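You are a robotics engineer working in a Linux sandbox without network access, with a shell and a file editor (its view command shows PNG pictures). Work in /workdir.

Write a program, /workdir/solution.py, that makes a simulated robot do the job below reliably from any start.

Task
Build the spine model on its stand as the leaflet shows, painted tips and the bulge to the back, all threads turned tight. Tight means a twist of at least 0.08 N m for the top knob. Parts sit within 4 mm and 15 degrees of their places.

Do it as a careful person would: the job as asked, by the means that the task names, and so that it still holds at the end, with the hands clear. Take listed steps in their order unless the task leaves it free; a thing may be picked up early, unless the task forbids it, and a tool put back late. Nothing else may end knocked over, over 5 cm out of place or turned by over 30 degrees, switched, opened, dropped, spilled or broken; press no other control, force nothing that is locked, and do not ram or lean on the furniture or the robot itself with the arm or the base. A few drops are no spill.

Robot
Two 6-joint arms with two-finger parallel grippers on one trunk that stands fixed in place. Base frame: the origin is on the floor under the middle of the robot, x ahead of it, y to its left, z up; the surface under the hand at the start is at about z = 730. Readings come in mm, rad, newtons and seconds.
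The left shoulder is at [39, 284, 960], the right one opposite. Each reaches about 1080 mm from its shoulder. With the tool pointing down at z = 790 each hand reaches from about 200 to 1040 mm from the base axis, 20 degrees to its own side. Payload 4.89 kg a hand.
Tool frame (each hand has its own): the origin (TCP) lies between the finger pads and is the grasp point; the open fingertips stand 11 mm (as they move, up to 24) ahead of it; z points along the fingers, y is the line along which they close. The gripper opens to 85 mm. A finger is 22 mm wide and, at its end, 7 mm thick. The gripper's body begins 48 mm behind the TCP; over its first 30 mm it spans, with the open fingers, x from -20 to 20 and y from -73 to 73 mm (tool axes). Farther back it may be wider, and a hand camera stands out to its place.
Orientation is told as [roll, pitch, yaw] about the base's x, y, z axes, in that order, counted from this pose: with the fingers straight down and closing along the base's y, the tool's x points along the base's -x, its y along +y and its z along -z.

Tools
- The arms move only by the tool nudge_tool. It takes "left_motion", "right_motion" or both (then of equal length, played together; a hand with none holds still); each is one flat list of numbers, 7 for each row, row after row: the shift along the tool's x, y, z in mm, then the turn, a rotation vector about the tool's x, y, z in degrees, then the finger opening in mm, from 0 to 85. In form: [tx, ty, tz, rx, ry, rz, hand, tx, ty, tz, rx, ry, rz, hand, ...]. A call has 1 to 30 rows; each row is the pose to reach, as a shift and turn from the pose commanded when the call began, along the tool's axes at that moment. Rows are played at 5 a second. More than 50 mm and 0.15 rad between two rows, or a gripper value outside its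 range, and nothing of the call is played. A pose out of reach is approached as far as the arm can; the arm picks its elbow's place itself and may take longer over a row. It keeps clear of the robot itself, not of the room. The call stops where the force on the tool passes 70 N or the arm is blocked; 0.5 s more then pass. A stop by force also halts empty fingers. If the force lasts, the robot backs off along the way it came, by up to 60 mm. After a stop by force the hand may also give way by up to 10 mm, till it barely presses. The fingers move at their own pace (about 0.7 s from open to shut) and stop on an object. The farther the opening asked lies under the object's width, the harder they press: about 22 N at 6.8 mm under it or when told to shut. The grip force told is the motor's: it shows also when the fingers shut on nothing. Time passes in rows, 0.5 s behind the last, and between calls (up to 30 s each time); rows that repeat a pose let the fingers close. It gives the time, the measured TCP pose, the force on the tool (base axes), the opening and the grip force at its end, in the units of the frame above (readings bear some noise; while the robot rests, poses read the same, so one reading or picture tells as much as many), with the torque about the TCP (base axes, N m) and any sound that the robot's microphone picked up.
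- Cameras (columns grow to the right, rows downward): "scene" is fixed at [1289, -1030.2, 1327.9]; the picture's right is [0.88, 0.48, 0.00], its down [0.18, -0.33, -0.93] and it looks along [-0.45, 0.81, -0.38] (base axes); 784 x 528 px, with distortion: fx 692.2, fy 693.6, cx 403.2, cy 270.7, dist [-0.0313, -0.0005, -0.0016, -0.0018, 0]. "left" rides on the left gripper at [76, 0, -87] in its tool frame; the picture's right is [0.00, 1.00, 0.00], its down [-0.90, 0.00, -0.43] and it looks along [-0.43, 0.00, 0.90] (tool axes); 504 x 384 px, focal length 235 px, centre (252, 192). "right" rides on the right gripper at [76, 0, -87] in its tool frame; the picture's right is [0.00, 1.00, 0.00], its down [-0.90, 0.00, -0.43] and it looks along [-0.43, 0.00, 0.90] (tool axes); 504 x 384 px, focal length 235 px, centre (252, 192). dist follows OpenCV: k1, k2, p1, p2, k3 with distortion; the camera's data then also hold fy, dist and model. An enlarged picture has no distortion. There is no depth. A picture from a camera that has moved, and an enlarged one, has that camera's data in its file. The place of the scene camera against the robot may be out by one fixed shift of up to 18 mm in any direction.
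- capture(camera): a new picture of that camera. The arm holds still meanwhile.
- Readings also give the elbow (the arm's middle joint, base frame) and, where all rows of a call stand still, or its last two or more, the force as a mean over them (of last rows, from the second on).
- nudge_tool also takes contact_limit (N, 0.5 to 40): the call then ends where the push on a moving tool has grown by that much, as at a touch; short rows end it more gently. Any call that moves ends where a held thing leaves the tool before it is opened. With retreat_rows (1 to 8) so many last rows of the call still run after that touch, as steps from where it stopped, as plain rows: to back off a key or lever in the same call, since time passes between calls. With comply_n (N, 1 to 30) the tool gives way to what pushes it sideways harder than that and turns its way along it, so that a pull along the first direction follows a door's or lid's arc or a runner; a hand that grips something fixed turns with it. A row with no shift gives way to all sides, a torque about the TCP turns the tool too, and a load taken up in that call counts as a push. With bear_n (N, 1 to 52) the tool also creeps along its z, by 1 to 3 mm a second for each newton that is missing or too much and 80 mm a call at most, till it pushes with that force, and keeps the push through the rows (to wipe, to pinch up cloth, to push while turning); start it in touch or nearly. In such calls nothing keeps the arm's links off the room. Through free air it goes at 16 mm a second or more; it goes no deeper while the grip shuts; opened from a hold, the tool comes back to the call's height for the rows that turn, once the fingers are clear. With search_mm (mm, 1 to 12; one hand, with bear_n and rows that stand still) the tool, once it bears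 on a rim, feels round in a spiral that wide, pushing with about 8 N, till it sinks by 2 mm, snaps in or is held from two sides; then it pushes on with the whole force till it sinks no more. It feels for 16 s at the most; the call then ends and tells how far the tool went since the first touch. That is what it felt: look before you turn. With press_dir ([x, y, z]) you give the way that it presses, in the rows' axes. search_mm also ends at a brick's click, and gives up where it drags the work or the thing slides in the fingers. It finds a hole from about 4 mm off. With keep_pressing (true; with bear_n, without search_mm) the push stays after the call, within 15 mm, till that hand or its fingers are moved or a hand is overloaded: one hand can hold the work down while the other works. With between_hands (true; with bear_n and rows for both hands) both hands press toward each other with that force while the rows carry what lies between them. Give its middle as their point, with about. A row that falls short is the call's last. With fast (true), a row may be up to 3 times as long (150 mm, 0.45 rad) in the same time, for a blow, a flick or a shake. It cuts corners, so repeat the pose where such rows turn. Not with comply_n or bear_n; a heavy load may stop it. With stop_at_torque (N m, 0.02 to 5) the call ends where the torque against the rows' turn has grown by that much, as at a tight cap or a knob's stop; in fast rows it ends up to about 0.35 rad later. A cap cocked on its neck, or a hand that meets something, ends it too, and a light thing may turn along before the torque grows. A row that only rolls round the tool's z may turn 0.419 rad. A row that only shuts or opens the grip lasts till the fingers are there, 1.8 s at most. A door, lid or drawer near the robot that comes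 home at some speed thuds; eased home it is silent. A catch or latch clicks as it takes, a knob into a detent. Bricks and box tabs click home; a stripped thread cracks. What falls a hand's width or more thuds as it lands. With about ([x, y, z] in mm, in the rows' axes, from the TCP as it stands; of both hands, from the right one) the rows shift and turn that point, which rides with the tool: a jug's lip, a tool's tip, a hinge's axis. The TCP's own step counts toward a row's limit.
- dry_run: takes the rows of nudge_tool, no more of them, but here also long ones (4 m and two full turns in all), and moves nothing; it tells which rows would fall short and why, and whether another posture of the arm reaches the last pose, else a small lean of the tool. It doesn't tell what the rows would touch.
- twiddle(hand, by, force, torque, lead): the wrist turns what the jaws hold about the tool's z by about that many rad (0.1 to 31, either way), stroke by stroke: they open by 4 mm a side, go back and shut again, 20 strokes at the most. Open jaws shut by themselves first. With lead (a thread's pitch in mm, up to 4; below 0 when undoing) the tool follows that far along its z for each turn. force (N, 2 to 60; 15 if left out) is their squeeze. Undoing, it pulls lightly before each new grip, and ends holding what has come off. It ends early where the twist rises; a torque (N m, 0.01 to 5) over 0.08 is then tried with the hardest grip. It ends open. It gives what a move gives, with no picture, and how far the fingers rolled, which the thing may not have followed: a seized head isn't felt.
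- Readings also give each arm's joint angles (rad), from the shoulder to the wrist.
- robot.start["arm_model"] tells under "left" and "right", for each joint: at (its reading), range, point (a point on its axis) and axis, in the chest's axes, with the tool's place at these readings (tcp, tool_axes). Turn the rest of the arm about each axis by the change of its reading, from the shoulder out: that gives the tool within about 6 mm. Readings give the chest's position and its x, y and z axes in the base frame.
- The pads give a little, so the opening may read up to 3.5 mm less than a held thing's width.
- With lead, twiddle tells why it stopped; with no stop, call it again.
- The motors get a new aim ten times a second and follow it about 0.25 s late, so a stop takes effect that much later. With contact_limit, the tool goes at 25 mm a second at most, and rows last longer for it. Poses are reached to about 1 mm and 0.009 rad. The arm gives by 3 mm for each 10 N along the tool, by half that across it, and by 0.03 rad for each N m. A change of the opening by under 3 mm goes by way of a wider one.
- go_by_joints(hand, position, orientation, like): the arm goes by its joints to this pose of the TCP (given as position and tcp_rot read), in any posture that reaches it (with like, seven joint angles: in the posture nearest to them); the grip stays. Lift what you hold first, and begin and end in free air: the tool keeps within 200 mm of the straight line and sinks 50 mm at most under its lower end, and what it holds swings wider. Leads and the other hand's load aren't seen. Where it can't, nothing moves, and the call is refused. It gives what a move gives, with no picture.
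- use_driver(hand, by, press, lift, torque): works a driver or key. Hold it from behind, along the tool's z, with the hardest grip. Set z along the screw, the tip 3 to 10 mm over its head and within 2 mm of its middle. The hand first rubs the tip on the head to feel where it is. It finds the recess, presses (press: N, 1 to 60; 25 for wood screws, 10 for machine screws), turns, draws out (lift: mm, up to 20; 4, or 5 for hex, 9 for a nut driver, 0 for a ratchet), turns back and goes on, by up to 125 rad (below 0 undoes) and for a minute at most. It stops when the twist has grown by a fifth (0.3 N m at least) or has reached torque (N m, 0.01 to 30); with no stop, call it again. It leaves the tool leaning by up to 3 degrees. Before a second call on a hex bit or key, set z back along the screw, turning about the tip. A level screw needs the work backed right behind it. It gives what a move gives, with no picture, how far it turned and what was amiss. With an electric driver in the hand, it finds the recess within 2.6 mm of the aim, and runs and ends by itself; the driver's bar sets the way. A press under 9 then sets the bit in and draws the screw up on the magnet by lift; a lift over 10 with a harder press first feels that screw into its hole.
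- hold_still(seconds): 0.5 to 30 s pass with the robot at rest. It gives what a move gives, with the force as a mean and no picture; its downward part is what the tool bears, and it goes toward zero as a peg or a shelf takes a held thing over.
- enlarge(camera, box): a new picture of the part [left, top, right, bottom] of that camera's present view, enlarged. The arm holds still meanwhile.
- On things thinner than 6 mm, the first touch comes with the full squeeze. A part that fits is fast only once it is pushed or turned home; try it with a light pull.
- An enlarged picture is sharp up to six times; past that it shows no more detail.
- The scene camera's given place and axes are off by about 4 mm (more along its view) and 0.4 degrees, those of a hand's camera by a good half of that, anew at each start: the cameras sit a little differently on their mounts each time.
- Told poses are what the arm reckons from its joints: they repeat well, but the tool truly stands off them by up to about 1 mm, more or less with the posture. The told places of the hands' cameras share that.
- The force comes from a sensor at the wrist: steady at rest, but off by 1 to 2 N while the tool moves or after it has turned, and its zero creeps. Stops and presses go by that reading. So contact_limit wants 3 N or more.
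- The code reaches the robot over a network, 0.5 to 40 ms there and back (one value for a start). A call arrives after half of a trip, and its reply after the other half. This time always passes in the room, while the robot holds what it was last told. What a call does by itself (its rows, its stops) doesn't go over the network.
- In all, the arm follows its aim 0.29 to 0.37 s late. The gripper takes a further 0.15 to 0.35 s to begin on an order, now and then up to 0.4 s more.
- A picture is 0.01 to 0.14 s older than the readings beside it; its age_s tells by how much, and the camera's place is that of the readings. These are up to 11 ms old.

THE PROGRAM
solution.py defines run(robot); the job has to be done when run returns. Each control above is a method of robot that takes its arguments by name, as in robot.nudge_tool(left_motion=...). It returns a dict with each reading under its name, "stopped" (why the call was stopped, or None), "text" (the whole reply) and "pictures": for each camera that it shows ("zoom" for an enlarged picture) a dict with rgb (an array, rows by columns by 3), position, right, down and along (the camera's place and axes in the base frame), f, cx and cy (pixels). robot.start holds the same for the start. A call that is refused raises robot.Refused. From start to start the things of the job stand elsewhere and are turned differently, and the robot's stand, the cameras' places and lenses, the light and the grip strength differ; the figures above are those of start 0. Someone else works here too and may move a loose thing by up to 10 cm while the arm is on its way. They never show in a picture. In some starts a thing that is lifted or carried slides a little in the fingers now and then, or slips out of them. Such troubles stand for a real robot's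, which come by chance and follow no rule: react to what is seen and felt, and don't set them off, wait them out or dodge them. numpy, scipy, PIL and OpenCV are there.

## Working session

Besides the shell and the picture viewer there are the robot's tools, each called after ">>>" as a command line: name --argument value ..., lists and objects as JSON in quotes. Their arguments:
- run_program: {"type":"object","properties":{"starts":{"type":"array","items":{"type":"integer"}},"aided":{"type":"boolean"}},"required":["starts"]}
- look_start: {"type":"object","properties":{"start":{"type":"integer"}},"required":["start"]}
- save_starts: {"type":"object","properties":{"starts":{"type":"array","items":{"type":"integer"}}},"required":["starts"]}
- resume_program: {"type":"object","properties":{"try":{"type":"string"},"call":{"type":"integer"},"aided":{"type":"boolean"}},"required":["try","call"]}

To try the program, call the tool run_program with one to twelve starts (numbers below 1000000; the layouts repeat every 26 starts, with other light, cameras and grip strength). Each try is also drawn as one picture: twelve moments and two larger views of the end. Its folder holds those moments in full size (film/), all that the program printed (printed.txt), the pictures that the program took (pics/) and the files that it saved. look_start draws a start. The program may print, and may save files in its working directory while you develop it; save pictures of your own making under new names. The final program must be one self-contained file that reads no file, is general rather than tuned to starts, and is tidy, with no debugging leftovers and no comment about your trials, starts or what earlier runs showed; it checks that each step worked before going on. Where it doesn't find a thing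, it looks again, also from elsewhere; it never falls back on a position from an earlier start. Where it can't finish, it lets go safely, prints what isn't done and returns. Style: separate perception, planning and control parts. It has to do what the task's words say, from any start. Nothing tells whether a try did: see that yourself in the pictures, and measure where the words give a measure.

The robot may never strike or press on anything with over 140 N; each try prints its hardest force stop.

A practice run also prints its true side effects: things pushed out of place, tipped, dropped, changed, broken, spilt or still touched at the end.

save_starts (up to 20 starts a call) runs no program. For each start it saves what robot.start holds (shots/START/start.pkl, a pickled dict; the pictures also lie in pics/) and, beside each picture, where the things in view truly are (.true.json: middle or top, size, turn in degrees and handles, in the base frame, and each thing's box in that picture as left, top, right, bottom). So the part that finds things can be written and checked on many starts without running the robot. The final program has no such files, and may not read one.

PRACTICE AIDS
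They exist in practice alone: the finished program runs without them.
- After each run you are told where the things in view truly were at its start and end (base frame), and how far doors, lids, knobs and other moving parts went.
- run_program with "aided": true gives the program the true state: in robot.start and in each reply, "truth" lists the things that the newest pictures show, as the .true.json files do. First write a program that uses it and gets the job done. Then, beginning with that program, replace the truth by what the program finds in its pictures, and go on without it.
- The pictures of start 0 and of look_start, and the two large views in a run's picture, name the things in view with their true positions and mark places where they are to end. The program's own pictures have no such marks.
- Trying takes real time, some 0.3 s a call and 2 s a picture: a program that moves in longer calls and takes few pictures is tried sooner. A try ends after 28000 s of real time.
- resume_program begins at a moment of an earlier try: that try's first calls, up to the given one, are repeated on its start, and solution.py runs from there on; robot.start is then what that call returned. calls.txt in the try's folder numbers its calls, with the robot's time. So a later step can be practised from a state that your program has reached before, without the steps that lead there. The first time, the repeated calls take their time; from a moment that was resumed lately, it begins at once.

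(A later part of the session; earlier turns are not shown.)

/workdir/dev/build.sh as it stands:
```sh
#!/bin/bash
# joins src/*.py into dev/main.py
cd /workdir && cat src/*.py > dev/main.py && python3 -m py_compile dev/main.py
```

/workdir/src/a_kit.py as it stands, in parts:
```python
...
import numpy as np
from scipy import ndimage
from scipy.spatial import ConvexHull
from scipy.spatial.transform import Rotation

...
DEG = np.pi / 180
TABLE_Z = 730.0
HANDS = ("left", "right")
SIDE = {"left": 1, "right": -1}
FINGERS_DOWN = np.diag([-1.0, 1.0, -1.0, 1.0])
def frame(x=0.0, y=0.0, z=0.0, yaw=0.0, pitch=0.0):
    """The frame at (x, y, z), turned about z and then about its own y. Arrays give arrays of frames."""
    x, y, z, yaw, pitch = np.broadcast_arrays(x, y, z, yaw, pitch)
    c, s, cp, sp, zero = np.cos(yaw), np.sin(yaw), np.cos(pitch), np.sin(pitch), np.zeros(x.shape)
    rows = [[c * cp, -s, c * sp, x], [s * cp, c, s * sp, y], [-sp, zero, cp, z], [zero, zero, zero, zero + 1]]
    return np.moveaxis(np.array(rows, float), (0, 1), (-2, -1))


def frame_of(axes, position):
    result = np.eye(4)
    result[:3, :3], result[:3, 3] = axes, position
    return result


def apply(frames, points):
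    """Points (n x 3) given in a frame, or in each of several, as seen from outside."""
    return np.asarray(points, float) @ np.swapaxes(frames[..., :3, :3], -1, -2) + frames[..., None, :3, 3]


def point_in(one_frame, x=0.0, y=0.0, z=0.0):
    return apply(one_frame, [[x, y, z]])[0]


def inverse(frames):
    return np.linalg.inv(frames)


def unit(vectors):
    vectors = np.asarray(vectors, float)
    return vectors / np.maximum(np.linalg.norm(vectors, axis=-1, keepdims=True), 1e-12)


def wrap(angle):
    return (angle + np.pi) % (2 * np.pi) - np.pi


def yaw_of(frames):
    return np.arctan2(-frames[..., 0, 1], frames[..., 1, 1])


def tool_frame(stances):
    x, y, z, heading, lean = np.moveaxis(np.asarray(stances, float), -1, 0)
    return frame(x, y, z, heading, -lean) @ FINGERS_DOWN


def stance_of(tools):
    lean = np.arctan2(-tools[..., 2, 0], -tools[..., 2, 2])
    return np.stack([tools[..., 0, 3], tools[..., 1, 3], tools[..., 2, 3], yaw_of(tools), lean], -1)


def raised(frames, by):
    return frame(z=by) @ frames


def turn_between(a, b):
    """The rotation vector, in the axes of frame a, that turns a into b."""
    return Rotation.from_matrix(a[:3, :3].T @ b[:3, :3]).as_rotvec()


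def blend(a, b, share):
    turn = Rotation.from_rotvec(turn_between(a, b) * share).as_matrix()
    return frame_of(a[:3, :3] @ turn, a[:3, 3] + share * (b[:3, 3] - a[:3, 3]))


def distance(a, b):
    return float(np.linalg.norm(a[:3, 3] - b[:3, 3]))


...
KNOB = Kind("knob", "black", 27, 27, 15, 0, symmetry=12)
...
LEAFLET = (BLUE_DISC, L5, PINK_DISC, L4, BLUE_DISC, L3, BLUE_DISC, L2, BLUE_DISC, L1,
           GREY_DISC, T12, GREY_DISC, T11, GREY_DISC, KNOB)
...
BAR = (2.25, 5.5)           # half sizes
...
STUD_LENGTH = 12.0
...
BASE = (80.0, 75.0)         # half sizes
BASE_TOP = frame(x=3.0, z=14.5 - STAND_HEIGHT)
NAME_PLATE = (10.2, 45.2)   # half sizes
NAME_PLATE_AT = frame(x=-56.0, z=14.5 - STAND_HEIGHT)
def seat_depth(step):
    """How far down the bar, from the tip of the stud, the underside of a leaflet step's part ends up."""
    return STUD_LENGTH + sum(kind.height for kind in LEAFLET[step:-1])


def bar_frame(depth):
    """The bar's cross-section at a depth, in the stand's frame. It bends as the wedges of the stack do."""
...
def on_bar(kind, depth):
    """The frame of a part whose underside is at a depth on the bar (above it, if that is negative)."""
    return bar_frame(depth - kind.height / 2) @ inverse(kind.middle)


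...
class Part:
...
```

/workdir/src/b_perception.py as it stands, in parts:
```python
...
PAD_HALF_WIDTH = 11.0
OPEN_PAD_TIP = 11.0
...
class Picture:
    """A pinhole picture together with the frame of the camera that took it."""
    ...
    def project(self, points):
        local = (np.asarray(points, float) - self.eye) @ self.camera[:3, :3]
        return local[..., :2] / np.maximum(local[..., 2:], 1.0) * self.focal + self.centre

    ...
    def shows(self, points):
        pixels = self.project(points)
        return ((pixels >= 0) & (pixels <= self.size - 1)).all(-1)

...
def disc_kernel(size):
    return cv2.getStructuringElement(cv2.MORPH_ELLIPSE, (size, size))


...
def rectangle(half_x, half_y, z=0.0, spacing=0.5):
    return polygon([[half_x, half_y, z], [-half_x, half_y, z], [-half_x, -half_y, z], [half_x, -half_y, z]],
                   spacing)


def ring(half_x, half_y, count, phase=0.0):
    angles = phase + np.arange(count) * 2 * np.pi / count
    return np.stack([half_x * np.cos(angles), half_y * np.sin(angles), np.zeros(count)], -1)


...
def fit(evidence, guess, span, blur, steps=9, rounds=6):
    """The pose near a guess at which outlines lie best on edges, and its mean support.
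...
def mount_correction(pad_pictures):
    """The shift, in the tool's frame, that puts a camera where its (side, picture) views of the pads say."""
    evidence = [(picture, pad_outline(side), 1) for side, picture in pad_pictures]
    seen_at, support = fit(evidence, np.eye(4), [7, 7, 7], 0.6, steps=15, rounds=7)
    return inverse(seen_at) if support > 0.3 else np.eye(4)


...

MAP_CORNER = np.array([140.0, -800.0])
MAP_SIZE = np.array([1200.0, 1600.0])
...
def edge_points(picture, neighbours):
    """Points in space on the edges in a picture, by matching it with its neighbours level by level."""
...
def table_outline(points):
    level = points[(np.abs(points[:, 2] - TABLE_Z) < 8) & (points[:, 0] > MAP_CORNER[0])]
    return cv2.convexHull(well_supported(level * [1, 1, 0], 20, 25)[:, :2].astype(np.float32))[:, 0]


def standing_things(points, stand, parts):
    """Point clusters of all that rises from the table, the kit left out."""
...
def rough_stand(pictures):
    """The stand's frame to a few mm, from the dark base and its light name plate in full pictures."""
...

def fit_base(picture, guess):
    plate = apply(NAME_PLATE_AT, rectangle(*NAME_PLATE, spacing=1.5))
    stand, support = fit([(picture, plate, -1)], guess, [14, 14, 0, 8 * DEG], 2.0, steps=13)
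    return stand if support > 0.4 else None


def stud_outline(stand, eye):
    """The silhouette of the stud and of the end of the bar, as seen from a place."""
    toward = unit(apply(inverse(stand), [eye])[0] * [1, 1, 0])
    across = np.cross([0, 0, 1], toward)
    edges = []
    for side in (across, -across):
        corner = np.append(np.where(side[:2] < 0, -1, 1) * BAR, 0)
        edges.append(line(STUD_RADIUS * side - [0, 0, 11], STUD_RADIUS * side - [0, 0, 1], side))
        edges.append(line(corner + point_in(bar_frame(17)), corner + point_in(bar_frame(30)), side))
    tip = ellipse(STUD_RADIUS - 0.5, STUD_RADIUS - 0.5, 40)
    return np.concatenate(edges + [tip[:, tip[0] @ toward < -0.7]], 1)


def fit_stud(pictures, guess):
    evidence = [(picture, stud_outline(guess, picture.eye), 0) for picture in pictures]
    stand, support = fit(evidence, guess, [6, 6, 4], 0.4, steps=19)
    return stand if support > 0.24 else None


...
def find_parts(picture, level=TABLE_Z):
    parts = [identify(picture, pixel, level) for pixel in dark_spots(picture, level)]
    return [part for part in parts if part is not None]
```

View /workdir/view/a.png

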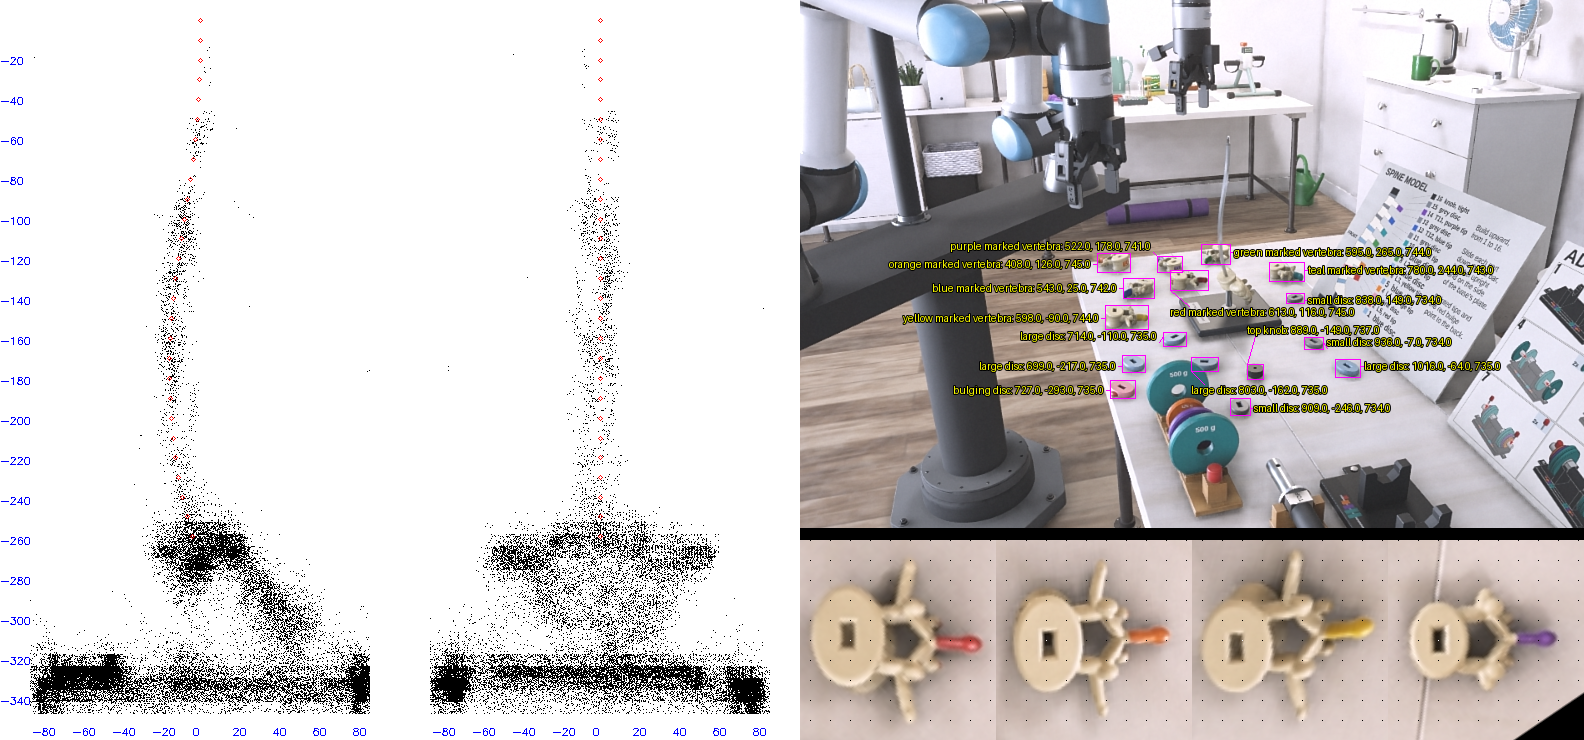

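```bash
cd /workdir && python3 - <<'E'
s=open('src/b_perception.py').read()
s=s.replace("MAP_CORNER = np.array([140.0, -800.0])","MAP_CORNER = np.array([188.0, -800.0])")
open('src/b_perception.py','w').write(s)
s=open('src/a_kit.py').read()
s=s.replace("from scipy import ndimage\nfrom scipy.spatial import ConvexHull\n","from scipy.sparse.csgraph import dijkstra\nfrom scipy.spatial import cKDTree\n")
open('src/a_kit.py','w').write(s)
E
cat > src/c_planning.py <<'E'

# ======================================================================================================
# Planning
# ======================================================================================================

# ---- The robot's body, as spheres (x, y, z, radius) --------------------------------------------------

ARM_BASE = np.array([60.0, -420.0, 960.0])      # of the right arm; the left one is its mirror image
UPPER_ARM, FOREARM, WRIST_OFFSET, WRIST_LINK, WRIST_TO_TOOL = 425.0, 392.0, 134.0, 100.0, 242.0
WIDE_OPEN = 85.0
SURVEY_Z = 1150.0


def parked(hand):
    return frame(450, 430 * SIDE[hand], SURVEY_Z) @ FINGERS_DOWN


def dot(a, b):
    return (a * b).sum(-1)


@dataclass
class Posture:
    """What an arm does to reach each of some tool frames."""
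    slack: np.ndarray       # how much farther it could stretch; below 0 where it cannot get there
    heading: np.ndarray     # the tool's heading, counted the way round that the last joint can turn
    spheres: np.ndarray


def posture(hand, tools):
    mirror, up = np.array([1, -SIDE[hand], 1]), np.array([0, 0, 1])
    tool_x, _, tool_z, tcp = np.moveaxis(tools[:, :3], -1, 0) * mirror
    wrist = tcp - ARM_BASE - WRIST_TO_TOOL * tool_z
    radius = np.hypot(wrist[:, 0], wrist[:, 1])
    pan = np.arctan2(wrist[:, 1], wrist[:, 0]) - np.arcsin(WRIST_OFFSET / np.maximum(radius, WRIST_OFFSET))
    outward, across = np.moveaxis(frame(yaw=pan)[:, :3, :2], -1, 0)
    link = unit(np.cross(tool_z, across))
    end = wrist - WRIST_LINK * link - WRIST_OFFSET * across
    span = np.linalg.norm(end, axis=1)
    at_shoulder = np.arccos(np.clip((span ** 2 + UPPER_ARM ** 2 - FOREARM ** 2) / (2 * span * UPPER_ARM), -1, 1))
    lift = (np.arctan2(dot(end, outward), end[:, 2]) - at_shoulder)[:, None]
    elbow = UPPER_ARM * (np.sin(lift) * outward + np.cos(lift) * up)
    wrist_bend = np.arctan2(dot(np.cross(link, end - elbow), across), dot(link, end - elbow))
    roll = np.arctan2(dot(np.cross(tool_x, link), tool_z), -dot(link, tool_x))
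    within_limits = (span > 260) & (radius > 210) & (np.abs(roll) < 2.9) & (np.abs(wrist_bend) < 2.4)
    rough_heading = (pan - roll) * mirror[1]

    balls = [(share * elbow + 138 * across, 65) for share in (0.4, 0.6, 0.8, 1.0)] + [(elbow + 50 * across, 65)]
    balls += [(elbow + share * (end - elbow), 54) for share in np.arange(1, 8) / 7]
    balls += [(end + offset * across, 52) for offset in (55, 110)] + [(wrist + offset * link, 52) for offset in (-105, -50, 15)]
    spheres = np.stack([np.insert((ARM_BASE + centre) * mirror, 3, size, 1) for centre, size in balls], 1)
    return Posture(np.where(within_limits, UPPER_ARM + FOREARM - 7 - span, -1.0),
                   rough_heading + wrap(yaw_of(tools) - rough_heading), spheres)


def pad_tip(opening):
    """How far the fingertips stand ahead of the TCP; they swing on links 57 mm long."""
    return OPEN_PAD_TIP + np.sqrt(57.2 ** 2 - (opening / 2 - 5.5) ** 2) - np.sqrt(57.2 ** 2 - 37.0 ** 2)


def gripper_spheres(opening):
    tip = pad_tip(opening)
    spheres = [[0, 0, z, 46] for z in (-135, -165, -195, -225, -255)]
    spheres += [[-42, 0, -107, 28], [81, 0, -102, 24], [52, 0, -113, 19]]       # side box, camera and its bracket
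    spheres += [[0, y, z, 25] for y in (-50, -25, 0, 25, 50) for z in (-62, -88)]
    for side in (1, -1):
        spheres += [[x, side * (opening / 2 + 3.5), tip - z, 4.5] for x in (-7, 0, 7) for z in (4, 11, 19, 27)]
        spheres += [[0, side * (opening / 2 + y), tip - z, size] for y, z, size in ((10, 40, 14), (16, 58, 18))]
    return np.array(spheres, float)


def placed(frames, spheres):
    centres = apply(frames, spheres[:, :3])
    return np.concatenate([centres, np.broadcast_to(spheres[:, 3:], centres.shape[:-1] + (1,))], -1)


# ---- What is in the way, as points -------------------------------------------------------------------

def box_points(low, high, spacing=4.0):
    axes = [np.linspace(a, b, int(np.ceil((b - a) / spacing)) + 1) for a, b in zip(low, high)]
    points = np.stack(np.meshgrid(*axes), -1).reshape(-1, 3)
    return points[(np.isclose(points, low) | np.isclose(points, high)).any(1)]


def part_points(kind, spacing=4.0):
    """Points all over a part, in its own frame."""
    rim = ring(kind.depth / 2, kind.width / 2, int(140 / spacing))
    points = [rim + [0, 0, z] for z in np.linspace(0, kind.height, int(kind.height / spacing) + 2)]
    points.append(rim[::2] / 2 + [0, 0, kind.height])
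    if kind.is_vertebra:
        blocks = ([20, -19, 3], [43, 19, kind.height]), ([22, -42, 13], [29, 42, 22]), ([43, -3, 5], [63, 3, 19])
        points += [box_points(low, high, spacing) for low, high in blocks]
    return np.concatenate(points)


def stand_points(stacked):
    """Points all over the stand and the parts on it, in the stand's frame."""
    points = [apply(BASE_TOP, box_points([-BASE[0], -BASE[1], -10], [*BASE, 0])),
              box_points([-22, -58, -330], [22, 58, -258]), box_points([22, -35, -330], [58, 35, -272])]   # the sacrum
    points += [apply(bar_frame(depth), ring(*np.add(BAR, 1), 6)) for depth in np.arange(0, seat_depth(0), 4)]
    points += [apply(on_bar(kind, seat_depth(step)), part_points(kind)) for step, kind in enumerate(LEAFLET[:stacked])]
    return np.concatenate(points)


def trunk_points():
    """Points on the beam that carries the arms, on its mast and on the shoulders."""
    blocks = [([-50, -560, 700], [165, 560, 800]), ([-20, -45, 800], [80, 45, 1500]),
              ([-15, -495, 800], [135, -220, 1035]), ([-15, 220, 800], [135, 495, 1035])]
    return np.concatenate([box_points(low, high, 15) for low, high in blocks])


def solid_under(points, cell=5.0):
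    """Points all over the solid that lies under scattered points, with their gaps closed and a skin added."""
    heights = np.zeros((MAP_SIZE / cell).astype(int), np.float32)
    np.maximum.at(heights, tuple(((points[:, :2] - MAP_CORNER) / cell).astype(int).T), points[:, 2] - TABLE_Z)
    heights = cv2.dilate(cv2.morphologyEx(heights, cv2.MORPH_CLOSE, disc_kernel(13)), disc_kernel(3))
    beside = cv2.erode(heights, disc_kernel(3))
    layers = [np.insert(MAP_CORNER + cell * (np.argwhere((heights > z) & (beside <= z + cell)) + 0.5), 2, TABLE_Z + z + cell, 1)
              for z in np.arange(0, heights.max() + cell, cell)]
    return np.concatenate(layers)


@dataclass
class Scene:
    """What is known of the workplace."""
    table: np.ndarray                           # its outline
    clutter: np.ndarray                         # points on all that is not part of the kit
    stand: np.ndarray
    loose: list = field(default_factory=list)   # the parts that lie about
    stacked: int = 0

    def note(self, part):
        """Takes in a part that was just seen, in place of what it contradicts."""
        only_one = LEAFLET[self.stacked:].count(part.kind) == 1
        self.loose = [other for other in self.loose
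                      if distance(other.pose, part.pose) > 22 and not (only_one and other.kind is part.kind)] + [part]

    def forget(self, part):
        self.loose = [other for other in self.loose if other is not part]

    def inside_table(self, points):
        return np.array([cv2.pointPolygonTest(self.table, (float(x), float(y)), True) for x, y in points[:, :2]])

    def obstacles(self, without=(), with_stand=True):
        points = [self.clutter] + [apply(part.pose, part_points(part.kind)) for part in self.loose if part not in without]
        if with_stand:
            points.append(apply(self.stand, stand_points(self.stacked)))
        return cKDTree(np.concatenate(points), balanced_tree=False, compact_nodes=False)


# ---- Free space and routes through it ----------------------------------------------------------------

NEAR_MARGIN = 2.0
TRAVEL_MARGIN = 14.0
STANCE_SCALE = np.array([1, 1, 1, 170, 260])    # about how far the hand's parts move for each unit


class Space:
    """Where one arm may be, with given spheres on its tool, while the other arm is parked."""

    def __init__(self, hand, obstacles, tool_spheres):
        other = HANDS[1 - HANDS.index(hand)]
        self.hand, self.obstacles, self.tool_spheres = hand, obstacles, tool_spheres
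        self.other_arm = np.concatenate([posture(other, parked(other)[None]).spheres[0],
                                         placed(parked(other), np.array([[15, 0, -70, 105], [0, 0, -200, 80]]))])

    def gaps(self, tools):
        """For each tool frame and each sphere of the arm: the room around it, up to the margin for travel."""
        arm = posture(self.hand, tools)
        spheres = np.concatenate([arm.spheres, placed(tools, self.tool_spheres)], 1)
        gaps = np.full(spheres.shape[:2], -np.inf)
        centres, radii = spheres[arm.slack >= 0, :, :3], spheres[0, :, 3]
        room = centres[..., 2] - (TABLE_Z - NEAR_MARGIN)
        for group in (radii < 10, (radii >= 10) & (radii < 30), radii >= 30):
            bound = radii[group].max() + TRAVEL_MARGIN
            room[:, group] = np.minimum(room[:, group], self.obstacles.query(centres[:, group], distance_upper_bound=bound)[0])
        large = radii >= 10
        to_other = np.linalg.norm(centres[:, large, None] - self.other_arm[:, :3], axis=-1) - self.other_arm[:, 3]
        room[:, large] = np.minimum(room[:, large], to_other.min(-1) - 25)
        gaps[arm.slack >= 0] = np.minimum(room - radii, TRAVEL_MARGIN)
        return gaps

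    def is_free(self, tools, margin=NEAR_MARGIN):
        return (self.gaps(tools) >= margin).all(1) if len(tools) else np.zeros(0, bool)

    def can_descend_to(self, tools):
        free = np.ones(len(tools), bool)
        for height in np.linspace(0, HOVER, 4):
            free[free] = self.is_free(raised(tools[free], height))
        return free

    def stances(self, tools):
        stances = stance_of(tools)
        stances[:, 3] = posture(self.hand, tools).heading
        return stances

    def waypoints(self, ends, spread, generator):
        """Free stances scattered about the line between two, and about its ends."""
        share = np.clip(generator.uniform(-0.3, 1.3, (400, 1)), 0, 1)
        scatter = generator.normal(size=(400, 5)) * generator.uniform(0.1, 1, (400, 1)) * spread / STANCE_SCALE
        stances = ends[0] + share * (ends[1] - ends[0]) + scatter + [0, 0, spread / 4, 0, 0]
        stances[:, 2] = np.minimum(stances[:, 2], SURVEY_Z + 30)
        stances[:, 4] = np.clip(stances[:, 4], min(0, *ends[:, 4]), max(THREADING_LEAN, *ends[:, 4]))
        tools = tool_frame(stances)
        return self.stances(tools[self.is_free(tools, TRAVEL_MARGIN)])

    def route(self, start, goal, allowed=None):
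        """Tool frames that lead from one to another by straight steps in stance, or None.

        Takes the shortest way through scattered waypoints, striking out steps as they prove blocked.
        `allowed` tells which positions may serve as waypoints.
        """
        ends = self.stances(np.array([start, goal]))
        room_at_ends, generator = self.gaps(np.array([start, goal])), np.random.default_rng(0)
        room_at_ends[np.isinf(room_at_ends)] = 0.0
        for spread in (0, 120, 250, 400):
            between = self.waypoints(ends, spread, generator) if spread else ends[:0]
            if allowed is not None and len(between):
                between = between[allowed(between[:, :3])]
            nodes = np.concatenate([ends, between[:90]])
            lengths = np.linalg.norm((nodes[:, None] - nodes) * STANCE_SCALE, axis=-1)
            costs, passed = lengths + 40, set()
            for _ in range(400):
                came_from = dijkstra(costs, indices=1, return_predecessors=True)[1]
                if came_from[0] < 0:
                    break
                way = [0]
                while way[-1] != 1:
                    way.append(came_from[way[-1]])
                for a, b in set(zip(way, way[1:])) - passed:
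                    needed = room_at_ends[[end for end in (a, b) if end < 2]].min(0, initial=TRAVEL_MARGIN) - 1
                    steps = tool_frame(np.linspace(nodes[a], nodes[b], int(lengths[a, b] / 12) + 3)[1:-1])
                    if not all((self.gaps(some) >= needed).all() for some in (steps[::5], steps)):
                        costs[a, b] = costs[b, a] = np.inf
                        break
                    passed.add((a, b))
                else:
                    return nodes[way]
        return None


# ---- Grips -------------------------------------------------------------------------------------------

HOVER = 45.0                # from how high the hand comes straight down on a part
THREADING_LEAN = 40 * DEG   # leaves the bar room to pass in front of the gripper


@dataclass(frozen=True)
class Grip:
    kind: Kind
    turn: float             # the tool's heading in the part's frame
    lean: float

    @property
    def width(self):
        return float(np.hypot(self.kind.width * np.cos(self.turn), self.kind.depth * np.sin(self.turn)))

    @property
    def opening(self):
        return self.width + 14

    @property
    def hold(self):
        """The tool's frame in the part's: pads just clear of the table and centred on the part's side."""
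        clearance = 2.5 if self.kind is KNOB else 1.0
        lean, toward = abs(self.lean) + 1e-6, 1 if self.lean >= 0 else -1
        rise = self.kind.height / 2 - clearance
        behind = rise * np.tan(lean)
        ahead = min(rise / np.tan(lean), 2 * PAD_HALF_WIDTH / np.cos(lean) - behind)
        lowest_corner = tool_frame([toward * (behind - ahead) / 2, 0, clearance, 0, self.lean])
        return frame(yaw=self.turn) @ lowest_corner @ frame(x=-toward * PAD_HALF_WIDTH, z=-pad_tip(self.width))

    def spheres(self, loaded=False):
        """The gripper about to take the part, or with the part in it."""
        if not loaded:
            return gripper_spheres(self.opening)
        load = np.insert(apply(inverse(self.hold), part_points(self.kind, 14)), 3, 3.0, 1)
        return np.concatenate([gripper_spheres(self.width), load])


def fitting_grips(kind, hand, scene):
    """The grips in which a hand can put a part on the stand."""
    if kind is KNOB:
        lean = plan_screwing(hand, scene)
        return [] if lean is None else [Grip(kind, turn * 30 * DEG, lean) for turn in range(12)]
    if not can_thread(hand, scene):
        return []
    return [Grip(kind, turn * np.pi, THREADING_LEAN) for turn in range(kind.symmetry)]


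def shifting_grips(kind):
    """The grips in which a part can be moved across the table, the plainest first."""
    turns = 2 if kind.is_vertebra else 12 if kind is KNOB else 4
    return [Grip(kind, turn * 2 * np.pi / turns, lean * DEG)
            for lean in (0, 15, -15, 30, -30, 40, -40, 48) for turn in range(turns)
            if not (kind.is_vertebra and lean * (1 - 2 * turn) < -30)]


def threading_pose(stand, kind, depth):
    return stand @ on_bar(kind, depth) @ Grip(kind, 0.0, THREADING_LEAN).hold


def withdrawn(tool):
    """Where the open hand draws back to, off a part on the stand."""
    return tool @ frame(z=-45)


def can_thread(hand, scene):
    """Whether a hand can follow the next part all the way down the bar."""
    kind, seat = LEAFLET[scene.stacked], seat_depth(scene.stacked)
    tools = [threading_pose(scene.stand, kind, depth) for depth in np.linspace(-ABOVE_STUD, seat, 12)]
    tools = np.array(tools + [withdrawn(tools[-1])])
    space = Space(hand, scene.obstacles(with_stand=False), Grip(kind, 0.0, THREADING_LEAN).spheres())
    return space.is_free(tools, 8).all() and posture(hand, tools).slack.min() > 8


ABOVE_STUD = 22.0


def plan_screwing(hand, scene):
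    return None


# ---- Looking, taking and setting down ----------------------------------------------------------------

VIEW_POINT = np.array([50.0, 0.0, 100.0])       # in the tool's frame: where the camera sees past the fingers
NOMINAL_EYE = np.array([76.0, 0.0, -87.0])


def plan_look(hand, scene, point, near, back_off=0.0):
    """A free tool frame, as like `near` as may be, from which the camera looks steeply down on a point."""
    options = np.array(list(itertools.product(np.arange(0, 360, 15) * DEG, np.arange(-10, 50, 10) * DEG, (0, 60, 140))))
    tools = frame(*point, options[:, 0], -options[:, 1]) @ FINGERS_DOWN @ frame(*-VIEW_POINT) @ frame(z=-options[:, 2] - back_off)
    obstacles = scene.obstacles()
    space = Space(hand, obstacles, gripper_spheres(WIDE_OPEN))
    sight_lines = point + (apply(tools, [NOMINAL_EYE]) - point) * np.linspace(0.45, 0.9, 8)[:, None]
    hidden = (obstacles.query(sight_lines, distance_upper_bound=30)[0] < 30).any(1)
    turn = np.abs(space.stances(tools)[:, 3] - space.stances(near[None])[0, 3])
    cost = turn + 4 * np.abs(options[:, 1]) + options[:, 2] / 50 + 8 * hidden
    free = space.is_free(tools, TRAVEL_MARGIN)
    return tools[free][cost[free].argmin()] if free.any() else None


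@dataclass
class Pick:
    hand: str
    part: Part
    grip: Grip
    spot: np.ndarray = None     # where to set the part down; None if it goes straight on the stand

    @property
    def tool(self):
        return self.part.pose @ self.grip.hold


def possible_picks(scene, part, hand, grips, without=()):
    obstacles = scene.obstacles(without=(part, *without))
    picks = [Pick(hand, part, grip) for grip in grips]
    return [pick for pick in picks if Space(hand, obstacles, pick.grip.spheres()).can_descend_to(pick.tool[None])[0]]


def plan_spot(scene, pick):
    """A free pose on the table where a pick's hand can set its part down, ready for a fitting grip."""
    kind, obstacles = pick.part.kind, scene.obstacles(without=(pick.part,))
    grid = np.mgrid[-400:401:25, -400:401:25, 0:1].reshape(3, -1).T + [*scene.stand[:2, 3], TABLE_Z + 8]
    inside, room = scene.inside_table(grid), obstacles.query(grid)[0] - (48 if kind.is_vertebra else 24)
    carry = np.linalg.norm(grid - pick.part.pose[:3, 3], axis=1)
    cost = carry / 4 - 3 * np.minimum(room, 50) - np.minimum(inside, 160)
    usable = np.flatnonzero((inside > 70) & (room > 10))
    fitting = [(hand, grip) for hand in HANDS for grip in fitting_grips(kind, hand, scene)]
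    for some in np.array_split(usable[np.argsort(cost[usable])], max(1, len(usable) // 12)):
        poses = frame(grid[some, :1], grid[some, 1:2], TABLE_Z, np.arange(0, 360, 20) * DEG).reshape(-1, 4, 4)
        poses = poses @ frame(x=-20 if kind.is_vertebra else 0)
        poses = poses[Space(pick.hand, obstacles, roomy(pick.grip.spheres())).can_descend_to(poses @ pick.grip.hold)]
        ready = np.zeros(len(poses), bool)
        for hand, grip in fitting:
            space = Space(hand, obstacles, roomy(grip.spheres()))
            ready |= space.can_descend_to(poses @ grip.hold) & (posture(hand, poses @ grip.hold).slack > 15)
        if ready.any():
            tools = poses[ready] @ pick.grip.hold
            turn = np.abs(posture(pick.hand, tools).heading - posture(pick.hand, pick.tool[None]).heading)
            return poses[ready][np.argmin(turn + 2 * np.abs(wrap(yaw_of(poses[ready]) - yaw_of(scene.stand))))]
    return None


def roomy(spheres):
    """The same spheres with room to spare round the large ones."""
    return spheres + np.outer(spheres[:, 3] >= 10, [0, 0, 0, 6])


def plan_pick(scene, parts, hands):
    """How one of some parts can be taken to the stand, or else to a better spot. None if there is no way."""
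    direct = [pick for hand in hands for grips in [fitting_grips(parts[0].kind, hand, scene)]
              for part in parts for pick in possible_picks(scene, part, hand, grips)]
    if direct:
        return min(direct, key=lambda pick: effort(pick) + abs(wrap(yaw_of(pick.tool) - yaw_of(scene.stand))))
    shifts = [pick for hand in hands for part in parts for pick in possible_picks(scene, part, hand, shifting_grips(part.kind))]
    for pick in sorted(shifts, key=lambda pick: effort(pick) + 3 * abs(pick.grip.lean))[:8]:
        pick.spot = plan_spot(scene, pick)
        if pick.spot is not None:
            return pick
    return None


def effort(pick):
    """Grows as the arm nears the end of its reach, and as the hand turns round."""
    arm = posture(pick.hand, pick.tool[None])
    return max(0.0, 1 - arm.slack[0] / 40) + 0.2 * abs(arm.heading[0])

E
cat > src/d_control.py <<'E'

# ======================================================================================================
# Control
# ======================================================================================================

ROWS_PER_CALL = 30
PICTURE_SIZE = np.array([504, 384])
PAD_BOXES = {-1: [100, 215, 200, 315], 1: [304, 215, 404, 315]}
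SQUEEZE = 10.0              # how far under a part's width the fingers are told to close


class Setback(Exception):
    """A step did not go as planned; it may be tried again."""


def camera_of(data):
    return frame_of(np.array([data["right"], data["down"], data["along"]], float).T, data["position"])


class Arm:
    """One arm with its gripper and camera."""

    def __init__(self, robot, hand):
        self.robot, self.hand, self.reading = robot, hand, robot.start
        self.aim = self.pose        # the pose last commanded, which rows are counted from
        self.opening = min(self.width, WIDE_OPEN)
        self.lens = self.shoot()
        self.mount = inverse(self.pose) @ camera_of(self.lens)
        self.camera_error = np.eye(4)

    @property
    def pose(self):
        turn = Rotation.from_euler("xyz", self.reading[f"{self.hand}_tcp_rot"]).as_matrix()
        return frame_of(turn, self.reading[f"{self.hand}_position"]) @ FINGERS_DOWN

    @property
    def force(self):
        return np.array(self.reading[f"{self.hand}_force"], float)

    @property
    def moment(self):
        return np.array(self.reading[f"{self.hand}_moment"], float)

    @property
    def width(self):
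        return float(self.reading[f"{self.hand}_gripper_width"])

    # ---- Pictures

    def shoot(self, box=None):
        if box is None:
            return self.robot.capture(camera=self.hand)["pictures"][self.hand]
        return self.robot.enlarge(camera=self.hand, box=[int(edge) for edge in box])["pictures"]["zoom"]

    def picture(self, data):
        return Picture(data, camera_of(data) @ self.camera_error)

    def close_up(self, point, radius):
        view = Picture(self.lens, self.pose @ self.mount)
        pixels = view.project(point + radius * np.concatenate([view.camera[:3, :3].T, -view.camera[:3, :3].T]))
        box = [*np.clip(pixels.min(0), 0, PICTURE_SIZE - 40), *np.clip(pixels.max(0), 40, PICTURE_SIZE)]
        return self.picture(self.shoot(box))

    def pad_pictures(self):
        shots = [(side, self.shoot(box)) for side, box in PAD_BOXES.items()]
        return [(side, Picture(data, inverse(self.pose) @ camera_of(data))) for side, data in shots]

    def calibrate(self, pad_pictures):
        self.camera_error = inverse(self.mount) @ mount_correction(pad_pictures) @ self.mount

    # ---- Motion

    def play(self, tools, **options):
        """Goes through tool frames, one a row. Tells whether it got to the end without a stop."""
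        for first in range(0, len(tools), ROWS_PER_CALL):
            some, rows = list(tools[first:first + ROWS_PER_CALL]), []
            for tool in some:
                rows += [*point_in(inverse(self.aim) @ tool), *turn_between(self.aim, tool) / DEG, self.opening]
            self.reading = self.robot.nudge_tool(**{f"{self.hand}_motion": [float(value) for value in rows]}, **options)
            if self.reading["stopped"]:
                passed = [blend(a, b, share) for a, b in zip([self.aim] + some, some) for share in np.linspace(0, 1, 9)]
                self.aim = min(passed, key=self.miss)
                return False
            self.aim = some[-1]
        return True

    def miss(self, tool):
        """How far the tool stands off a frame; a degree counts as a mm."""
        return distance(self.pose, tool) + np.linalg.norm(turn_between(self.pose, tool)) / DEG

    def glide(self, goal, step=15.0, **options):
        count = max(distance(self.aim, goal) / step, np.linalg.norm(turn_between(self.aim, goal)) / 0.12, 1)
        count = int(np.ceil(count))
        return self.play([blend(self.aim, goal, (row + 1) / count) for row in range(count)], **options)

    def take_stock(self):
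        """In free air the tool is where it was told to be, which stops errors in the aim from adding up."""
        self.aim = frame_of(blend(self.aim, self.pose, 0.3)[:3, :3], self.pose[:3, 3])

    def travel(self, stances, step=40.0):
        """Moves through free air by straight steps in stance."""
        for a, b in zip(stances, stances[1:]):
            count = int(max(np.linalg.norm(b[:3] - a[:3]) / step, np.linalg.norm(b[3:] - a[3:]) / 0.115)) + 1
            shares = np.r_[np.arange(0.5, count), count] / count
            if not self.play(tool_frame(a + shares[:, None] * (b - a))) or self.miss(self.aim) > 15:
                self.aim = self.pose
                raise Setback(f"the {self.hand} arm was held up on its way")
            self.take_stock()

    def settle(self, goal):
        """Goes the last short way to a frame in free air, as exactly as the arm can."""
        for _ in range(3):
            self.glide(goal, 8.0)
            self.take_stock()
            if distance(self.pose, goal) < 0.4:
                break

    def set_fingers(self, opening):
        if opening != self.opening:
            self.opening = opening
            self.play([self.aim])

E
cat > src/e_task.py <<'E'

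# ======================================================================================================
# The job
# ======================================================================================================

STATIONS = ((400, 200, -5), (600, 130, 0), (770, 170, 15), (750, 400, 10))  # x, y to the hand's side, lean in degrees
TILES = ([20, 0, 290, 206], [214, 0, 484, 206])
ATTEMPTS = 10


class Builder:
    def __init__(self, robot):
        self.arms = {hand: Arm(robot, hand) for hand in HANDS}
        self.scene = None
        self.stand_for = {}     # the stand as each hand has measured it
        self.held = None        # the pick whose part is in a hand

    # ---- Moving about

    def fly(self, arm, tool):
        """Goes straight to a frame; for use above everything on the table."""
        arm.travel(stance_of(np.array([arm.aim, tool])))

    def go(self, arm, tool):
        """Goes to a frame by a free route, with the other arm parked."""
        for other in self.arms.values():
            if other is not arm and other.miss(parked(other.hand)) > 15:
                self.go(other, parked(other.hand))
        carrying = self.held is not None and self.held.hand == arm.hand
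        spheres = self.held.grip.spheres(loaded=True) if carrying else gripper_spheres(arm.opening)
        route = Space(arm.hand, self.scene.obstacles(), spheres).route(
            arm.aim, tool, lambda points: self.scene.inside_table(points) > (30 if carrying else -150))
        if route is None:
            raise Setback(f"the {arm.hand} arm has no free way")
        arm.travel(route, 30.0 if carrying else 40.0)

    # ---- Looking

    def survey(self):
        """Looks over the whole table with both hands and builds the scene from it."""
        views, tiles, points = [], [], []
        for arm in self.arms.values():
            arm.set_fingers(WIDE_OPEN)
            self.fly(arm, raised(arm.aim, SURVEY_Z - arm.aim[2, 3]))
            self.fly(arm, parked(arm.hand))
        for arm in self.arms.values():
            triples, enlarged, pads, side = [], [], [], SIDE[arm.hand]
            for x, y, lean in STATIONS:
                triples.append([])
                for back, out in ((40, 0), (0, 40), (0, 0)):
                    self.fly(arm, tool_frame([x - back, side * (y + out), SURVEY_Z, 0, lean * DEG]))
                    triples[-1].append(arm.shoot())
                enlarged += [arm.shoot(box) for box in TILES]
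                pads += arm.pad_pictures()
            self.fly(arm, parked(arm.hand))
            arm.calibrate(pads)
            tiles += [arm.picture(data) for data in enlarged]
            for triple in triples:
                *neighbours, view = (arm.picture(data) for data in triple)
                views.append(view)
                points.append(edge_points(view, neighbours))
        stand = find_stand(views, tiles)
        if stand is None:
            raise Setback("the stand was not found")
        points = np.concatenate(points)
        scene = Scene(table_outline(points), trunk_points(), stand)
        for part in best_sightings(tiles):
            scene.note(part)
        things = np.concatenate(standing_things(points, stand, scene.loose) + [np.zeros((0, 3))])
        scene.clutter = np.concatenate([scene.clutter, solid_under(things)])
        self.scene = scene

    def measure_stand(self, arm):
        """Finds the stud from close by, with the hand held as it will be for threading."""
        if arm.hand in self.stand_for:
            return
        stand, pictures = self.scene.stand, []
        arm.set_fingers(WIDE_OPEN)
        views = stand @ tool_frame([[0, 0, 48, turn * DEG, THREADING_LEAN] for turn in range(-60, 61, 10)])
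        views = views[Space(arm.hand, self.scene.obstacles(), gripper_spheres(WIDE_OPEN)).is_free(views)]
        if len(views) < 5:
            raise Setback("the stud cannot be seen from enough sides")
        for view in views[[0, len(views) // 2, -1]]:
            self.go(arm, view)
            arm.settle(view)
            pictures.append(arm.close_up(point_in(stand, z=-12), 28))
        measured = fit_stud(pictures, stand)
        if measured is None:
            raise Setback("the stud was not found")
        self.stand_for[arm.hand] = measured

    def inspect(self, pick):
        """The part of a pick as its hand sees it from close by; None if it is no longer there."""
        arm, part = self.arms[pick.hand], pick.part
        middle = point_in(part.pose, 20 if part.kind.is_vertebra else 0, 0, 10)
        view = plan_look(arm.hand, self.scene, middle, pick.tool)
        if view is None:
            raise Setback(f"there is no place to see the {part.kind.name} from")
        self.go(arm, view)
        arm.set_fingers(WIDE_OPEN)
        arm.settle(view)
        self.scene.forget(part)
        for seen in find_parts(arm.close_up(middle, 62)):
            self.scene.note(seen)
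            if seen.kind is part.kind and distance(seen.pose, part.pose) < 25:
                return seen
        for seen in find_parts(arm.picture(arm.shoot())):
            self.scene.note(seen)
        return None

    # ---- Handling parts

    def take(self, pick):
        arm, grip = self.arms[pick.hand], pick.grip
        arm.set_fingers(grip.opening)
        self.go(arm, raised(pick.tool, HOVER))
        arm.settle(raised(pick.tool, HOVER - 10))
        if not arm.glide(pick.tool, 3.0, contact_limit=5) and arm.miss(pick.tool) > 2.5:
            arm.glide(raised(pick.tool, HOVER))
            raise Setback(f"the fingers met something on the way down to the {grip.kind.name}")
        arm.set_fingers(grip.width - SQUEEZE)
        if abs(arm.width - grip.width) > 3.5:
            arm.set_fingers(grip.opening)
            arm.glide(raised(pick.tool, HOVER))
            raise Setback(f"the fingers did not close on the {grip.kind.name}")
        self.in_hand = frame(*point_in(inverse(pick.tool) @ arm.pose) * [1, 0, 1])
        self.held = pick
        self.scene.forget(pick.part)
        self.before = arm.shoot([170, 160, 334, 340])
        arm.glide(raised(pick.tool, HOVER + 10))
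        arm.take_stock()
        self.check_grip()

    def check_grip(self):
        pick = self.held
        if self.arms[pick.hand].width < pick.grip.width - SQUEEZE + 2:
            self.held = None
            raise Setback(f"the {pick.part.kind.name} slipped out of the fingers")

    def set_down(self, spot):
        pick = self.held
        arm, tool = self.arms[pick.hand], spot @ pick.grip.hold
        self.go(arm, raised(tool, HOVER))
        self.check_grip()
        arm.settle(raised(tool, 25))
        if arm.glide(raised(tool, 4), 3.0, contact_limit=4):
            arm.glide(raised(tool, -2), 0.8, contact_limit=3)
        arm.set_fingers(pick.grip.opening)
        self.held = None
        self.scene.note(Part(pick.part.kind, spot))
        arm.glide(raised(tool, HOVER))
        arm.take_stock()

    def thread(self):
        """Guides the held part over the stud and down the bar, and lets go of it on its seat."""
        arm, kind, seat = self.arms[self.held.hand], self.held.part.kind, seat_depth(self.scene.stacked)
        stand, shift = self.stand_for[arm.hand], np.zeros(3)

        def at(depth):
            return frame(*stand[:3, :3] @ shift) @ threading_pose(stand, kind, depth) @ self.in_hand

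        def slide(start, end, step, limit):
            depths = np.linspace(start, end, int(abs(end - start) / step) + 2)[1:]
            return arm.play([at(depth) for depth in depths], contact_limit=limit)

        def depth_now():
            return min(np.arange(-ABOVE_STUD, seat + 10, 0.5), key=lambda depth: distance(arm.pose, at(depth)))

        self.go(arm, at(-ABOVE_STUD))
        self.check_grip()
        self.after = arm.shoot([170, 160, 334, 340])
        for shift[:2] in ((0, 0), (2.5, 0), (-2.5, 0)):
            arm.settle(at(-8))
            unloaded = arm.force
            if slide(-8, STUD_LENGTH + 6, 1.0, 4):
                break
        else:
            arm.glide(at(-ABOVE_STUD))
            raise Setback(f"the {kind.name} did not go over the stud")
        depth, hitches = STUD_LENGTH + 6, 0
        while depth < seat - 6 and hitches < 5:
            goal = min(depth + 40, seat - 6)
            if slide(depth, goal, 4.0, 12):
                depth = goal
            else:
                depth, hitches = depth_now(), hitches + 1
            push = (stand @ on_bar(kind, depth))[:3, :3].T @ (arm.force - unloaded)
            shift[:2] += np.clip(0.15 * push[:2], -1, 1)
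            print("   depth", depth, "push", push.round(1), "shift", shift.round(1), arm.moment)
        touched = not slide(depth, seat + 6, 0.7, 4)
        print("   seat", touched, depth_now() - seat, (arm.force - unloaded).round(1))
        if not touched or abs(depth_now() - seat) > 4:
            raise RuntimeError("seat")
        arm.set_fingers(self.held.grip.opening)
        self.held = None
        self.scene.stacked += 1
        arm.glide(withdrawn(arm.aim), 10.0)
        arm.take_stock()

    def advance(self):
        """Puts the next part on the stand, or brings that a step nearer."""
        kind = LEAFLET[self.scene.stacked]
        parts = [part for part in self.scene.loose if part.kind is kind]
        if not parts:
            raise RuntimeError("not found")
        pick = plan_pick(self.scene, parts, HANDS)
        if pick is None:
            raise RuntimeError("no pick")
        if pick.spot is None:
            self.measure_stand(self.arms[pick.hand])
        part = self.inspect(pick)
        pick = part and plan_pick(self.scene, [part], [pick.hand])
        if pick is None:
            return
        self.take(pick)
        if pick.spot is not None:
            self.set_down(pick.spot)
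        else:
            self.thread()

    def build(self):
        self.survey()
        for step in range(15):
            for _ in range(ATTEMPTS):
                self.advance()
                if self.scene.stacked > step:
                    break
            else:
                return


def run(robot):
    Builder(robot).build()
E
python3 - <<'E'
s=open('/workdir/src/b_perception.py').read()
a=s.index('def fit_base');b=s.index('def stud_outline')
s=s[:a]+'''def find_stand(views, tiles):
    """The stand's frame from full pictures, refined in the enlarged one that shows its name plate best."""
    guess = rough_stand(views)
    if guess is None:
        return None
    plate = apply(NAME_PLATE_AT, rectangle(*NAME_PLATE, spacing=1.5))
    fits = [fit([(picture, plate, -1)], guess, [12, 12, 0, 6 * DEG], 2.0)
            for picture in tiles + views if picture.shows(apply(guess, plate[0])).all()]
    stand, support = max(fits, key=lambda result: result[1], default=(None, 0))
    return stand if support > 0.4 else None


'''+s[b:]
s+='''
def best_sightings(pictures):
    """The parts in several pictures, those seen from farthest away first."""
    sightings = [(np.linalg.norm(point_in(part.pose) - picture.eye), part)
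                 for picture in pictures for part in find_parts(picture)]
    return [part for _, part in sorted(sightings, key=lambda sighting: -sighting[0])]

'''
open('/workdir/src/b_perception.py','w').write(s)
E
bash dev/build.sh; cd dev; cat > t_plan.py <<'E'
from t_parts import *
def scene_of(s):
    import os
    f=f'/tmp/scene{s}.pkl'
    if os.path.exists(f): return pickle.load(open(f,'rb'))
    D,P=load(s);pts=np.load(f'/tmp/pts{s}.npy');tiles=[P[k] for k in P if 'tile' in k]
    S=find_stand([P[h,k,2] for h in HANDS for k in range(4)],tiles);print(S[:3,3],yaw_of(S)/DEG)
    sc=Scene(table_outline(pts),trunk_points(),S)
    for p in best_sightings(tiles): sc.note(p)
    sc.clutter=np.concatenate([sc.clutter,solid_under(np.concatenate(standing_things(pts,S,sc.loose)))]);print(len(sc.clutter),len(sc.loose))
    pickle.dump(sc,open(f,'wb'));return sc
def rekind(sc):
    for p in sc.loose: p.kind=[k for k in LEAFLET if k.name==p.kind.name][0]
    return sc
def dry(sc,n=15):
    cur={h:parked(h) for h in HANDS};log=[]
    def go(h,t,sph,car=False):
        for o in HANDS:
            if o!=h and distance(cur[o],parked(o))>1: go(o,parked(o),gripper_spheres(60))
        t0=time.time();r=Space(h,sc.obstacles(),sph).route(cur[h],t,lambda p:sc.inside_table(p)>(30 if car else -150));cur[h]=t
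        log.append('NOROUTE' if r is None else f'{len(r)-2}'+(f'({time.time()-t0:.0f}s)' if time.time()-t0>1.5 else ''))
    tries=0
    while sc.stacked<n:
        k=LEAFLET[sc.stacked];t0=time.time();parts=[p for p in sc.loose if p.kind is k];pk=plan_pick(sc,parts,HANDS);tp=time.time()-t0;log.clear();tries+=1
        if pk is None or tries>4: print('NO PICK',k.name,[p.pose[:2,3] for p in parts]);sc.forget(parts[0]);sc.stacked+=1;tries=0;continue
        v=plan_look(pk.hand,sc,point_in(pk.part.pose,20*pk.part.kind.is_vertebra,0,10),pk.tool)
        go(pk.hand,v,gripper_spheres(85));go(pk.hand,raised(pk.tool,45),pk.grip.spheres());sc.forget(pk.part);cur[pk.hand]=raised(pk.tool,55)
        if pk.spot is not None: go(pk.hand,raised(pk.spot@pk.grip.hold,45),pk.grip.spheres(True),True);sc.note(Part(pk.part.kind,pk.spot))
        elif k is KNOB: sc.stacked+=1
        else: go(pk.hand,threading_pose(sc.stand,k,-22),pk.grip.spheres(True),True);cur[pk.hand]=withdrawn(threading_pose(sc.stand,k,seat_depth(sc.stacked)));sc.stacked+=1;tries=0
        print(pk.part.kind.name[:4],pk.hand[0],round(pk.grip.turn/DEG),round(pk.grip.lean/DEG),'look',round(stance_of(v)[4]/DEG),'' if pk.spot is None else f'SHIFT {distance(pk.spot,pk.part.pose):.0f}',f'{tp:.1f}s',*log,end=' | ')
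    print()
if __name__=='__main__':
    for s in map(int,sys.argv[1:]): print('==',s);dry(rekind(scene_of(s)))
E
time python3 t_plan.py 39 29 48 10
```

```text
== 39
[ 820.29  -48.61 1074.  ] 45.0
29155 16
NO PICK blue disc [array([ 942.01, -282.16]), array([ 787.73, -321.73]), array([ 694.67, -276.08]), array([ 736.13, -199.22])]
NO PICK L5 (red tip) [array([735.1 ,  78.63])]
NO PICK pink disc [array([1038.95, -175.72])]
NO PICK L4 (orange tip) [array([545.54,  28.51])]
NO PICK blue disc [array([ 787.73, -321.73]), array([ 694.67, -276.08]), array([ 736.13, -199.22])]
NO PICK L3 (yellow tip) [array([ 685.94, -130.95])]
NO PICK blue disc [array([ 694.67, -276.08]), array([ 736.13, -199.22])]
NO PICK L2 (green tip) [array([790.56, 285.89])]
NO PICK blue disc [array([ 736.13, -199.22])]
NO PICK L1 (teal tip) [array([812.93, 177.79])]
NO PICK grey disc [array([1038.13,  -82.84]), array([ 961.34, -133.26]), array([ 851.69, -356.69])]
NO PICK T12 (blue tip) [array([595.83, -49.02])]
NO PICK grey disc [array([ 961.34, -133.26]), array([ 851.69, -356.69])]
NO PICK T11 (purple tip) [array([598.9 , 143.37])]
NO PICK grey disc [array([ 851.69, -356.69])]

== 29
[ 821.2   -47.19 1074.  ] 45.0
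28367 16
NO PICK blue disc [array([ 978.32, -206.7 ]), array([ 929.06, -130.33]), array([ 867.28, -303.61]), array([ 866.25, -176.93])]
NO PICK L5 (red tip) [array([621.39,   1.82])]
NO PICK pink disc [array([ 921.24, -267.88])]
NO PICK L4 (orange tip) [array([481.18,  40.46])]
NO PICK blue disc [array([ 929.06, -130.33]), array([ 867.28, -303.61]), array([ 866.25, -176.93])]
NO PICK L3 (yellow tip) [array([ 681.96, -109.6 ])]
NO PICK blue disc [array([ 867.28, -303.61]), array([ 866.25, -176.93])]
NO PICK L2 (green tip) [array([706.7 , 196.66])]
NO PICK blue disc [array([ 866.25, -176.93])]
NO PICK L1 (teal tip) [array([855.1 , 136.18])]
NO PICK grey disc [array([ 839.15, -235.05]), array([ 763.06, -173.56]), array([ 700.66, -224.72])]
NO PICK T12 (blue tip) [array([590.23, -67.99])]
NO PICK grey disc [array([ 763.06, -173.56]), array([ 700.66, -224.72])]
NO PICK T11 (purple tip) [array([604.69, 112.75])]
NO PICK grey disc [array([ 700.66, -224.72])]

== 48
[ 563.65   95.62 1074.  ] 89.89438968750001
36221 16
NO PICK blue disc [array([816.11,  17.93]), array([575.7 , -45.72]), array([710.91,  97.88]), array([709.34, 153.03])]
NO PICK L5 (red tip) [array([606.57, 212.17])]
NO PICK pink disc [array([723.96, -94.22])]
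NO PICK L4 (orange tip) [array([321.16, -62.12])]
NO PICK blue disc [array([575.7 , -45.72]), array([710.91,  97.88]), array([709.34, 153.03])]
L3 ( r 0 40 look 0  0.2s 0 0 1 | NO PICK blue disc [array([710.91,  97.88]), array([709.34, 153.03])]
NO PICK L2 (green tip) [array([350.58, 313.22])]
NO PICK blue disc [array([709.34, 153.03])]
L1 ( l 0 0 look 0 SHIFT 88 0.6s 0 0 0 0 | L1 ( l 0 40 look 0  0.2s 0 0 2 | grey l 270 -30 look 30 SHIFT 399 1.7s 3(2s) 4 2 | grey l 0 40 look 0  0.5s 0 0 1 | T12  l 180 0 look 0 SHIFT 202 0.4s 0 0 0 | T12  l 0 40 look 0  0.1s 0 0 1 | NO PICK grey disc [array([676.25,  -9.1 ]), array([754.15,  17.98])]
T11  r 0 0 look 0 SHIFT 79 0.6s 1 0 0 0 | T11  r 0 40 look 0  0.2s 0 0 1 | NO PICK grey disc [array([754.15,  17.98])]

== 10
[ 678.83  -47.59 1074.  ] 45.0435290625
34377 16
NO PICK blue disc [array([ 918.31, -168.68]), array([834.68, -85.25]), array([495.02, -50.82]), array([ 668.52, -265.92])]
NO PICK L5 (red tip) [array([581.72,  65.74])]
NO PICK pink disc [array([ 835.54, -253.92])]
NO PICK L4 (orange tip) [array([328.7,  11. ])]
blue r 0 40 look 10  0.3s 0 1 1 | L3 ( r 0 0 look 0 SHIFT 43 0.4s 0 0 0 | L3 ( r 0 40 look 0  0.2s 0 0 1 | blue r 270 0 look 10 SHIFT 79 0.9s 0 0 0 | blue r 0 40 look 0  0.2s 0 0 1 | L2 ( l 180 15 look 10 SHIFT 311 0.6s 0 0 0 0 | L2 ( r 0 40 look 0  0.1s 0 0 0 1 | blue r 0 48 look 40 SHIFT 98 0.4s 2 0 0 | blue r 0 40 look 30  0.1s 0 0 2 | NO PICK L1 (teal tip) [array([729.78, 179.53])]
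grey r 0 -15 look 0 SHIFT 98 1.0s 1 0 0 | grey r 0 40 look -10  0.3s 0 1 2 | T12  r 0 0 look 0 SHIFT 77 0.4s 0 0 0 | T12  r 0 40 look 0  0.1s 0 0 1 | grey r 90 48 look 40 SHIFT 73 1.1s 1 0 0 | grey r 0 40 look 40  0.2s 0 1 1 | T11  l 0 0 look 0 SHIFT 152 0.6s 0 0 0 0 | T11  r 0 40 look 0  0.1s 0 0 0 1 | NO PICK grey disc [array([718.13,  88.41])]

real	2m50.847s
user	2m50.364s
sys	0m0.959s
```

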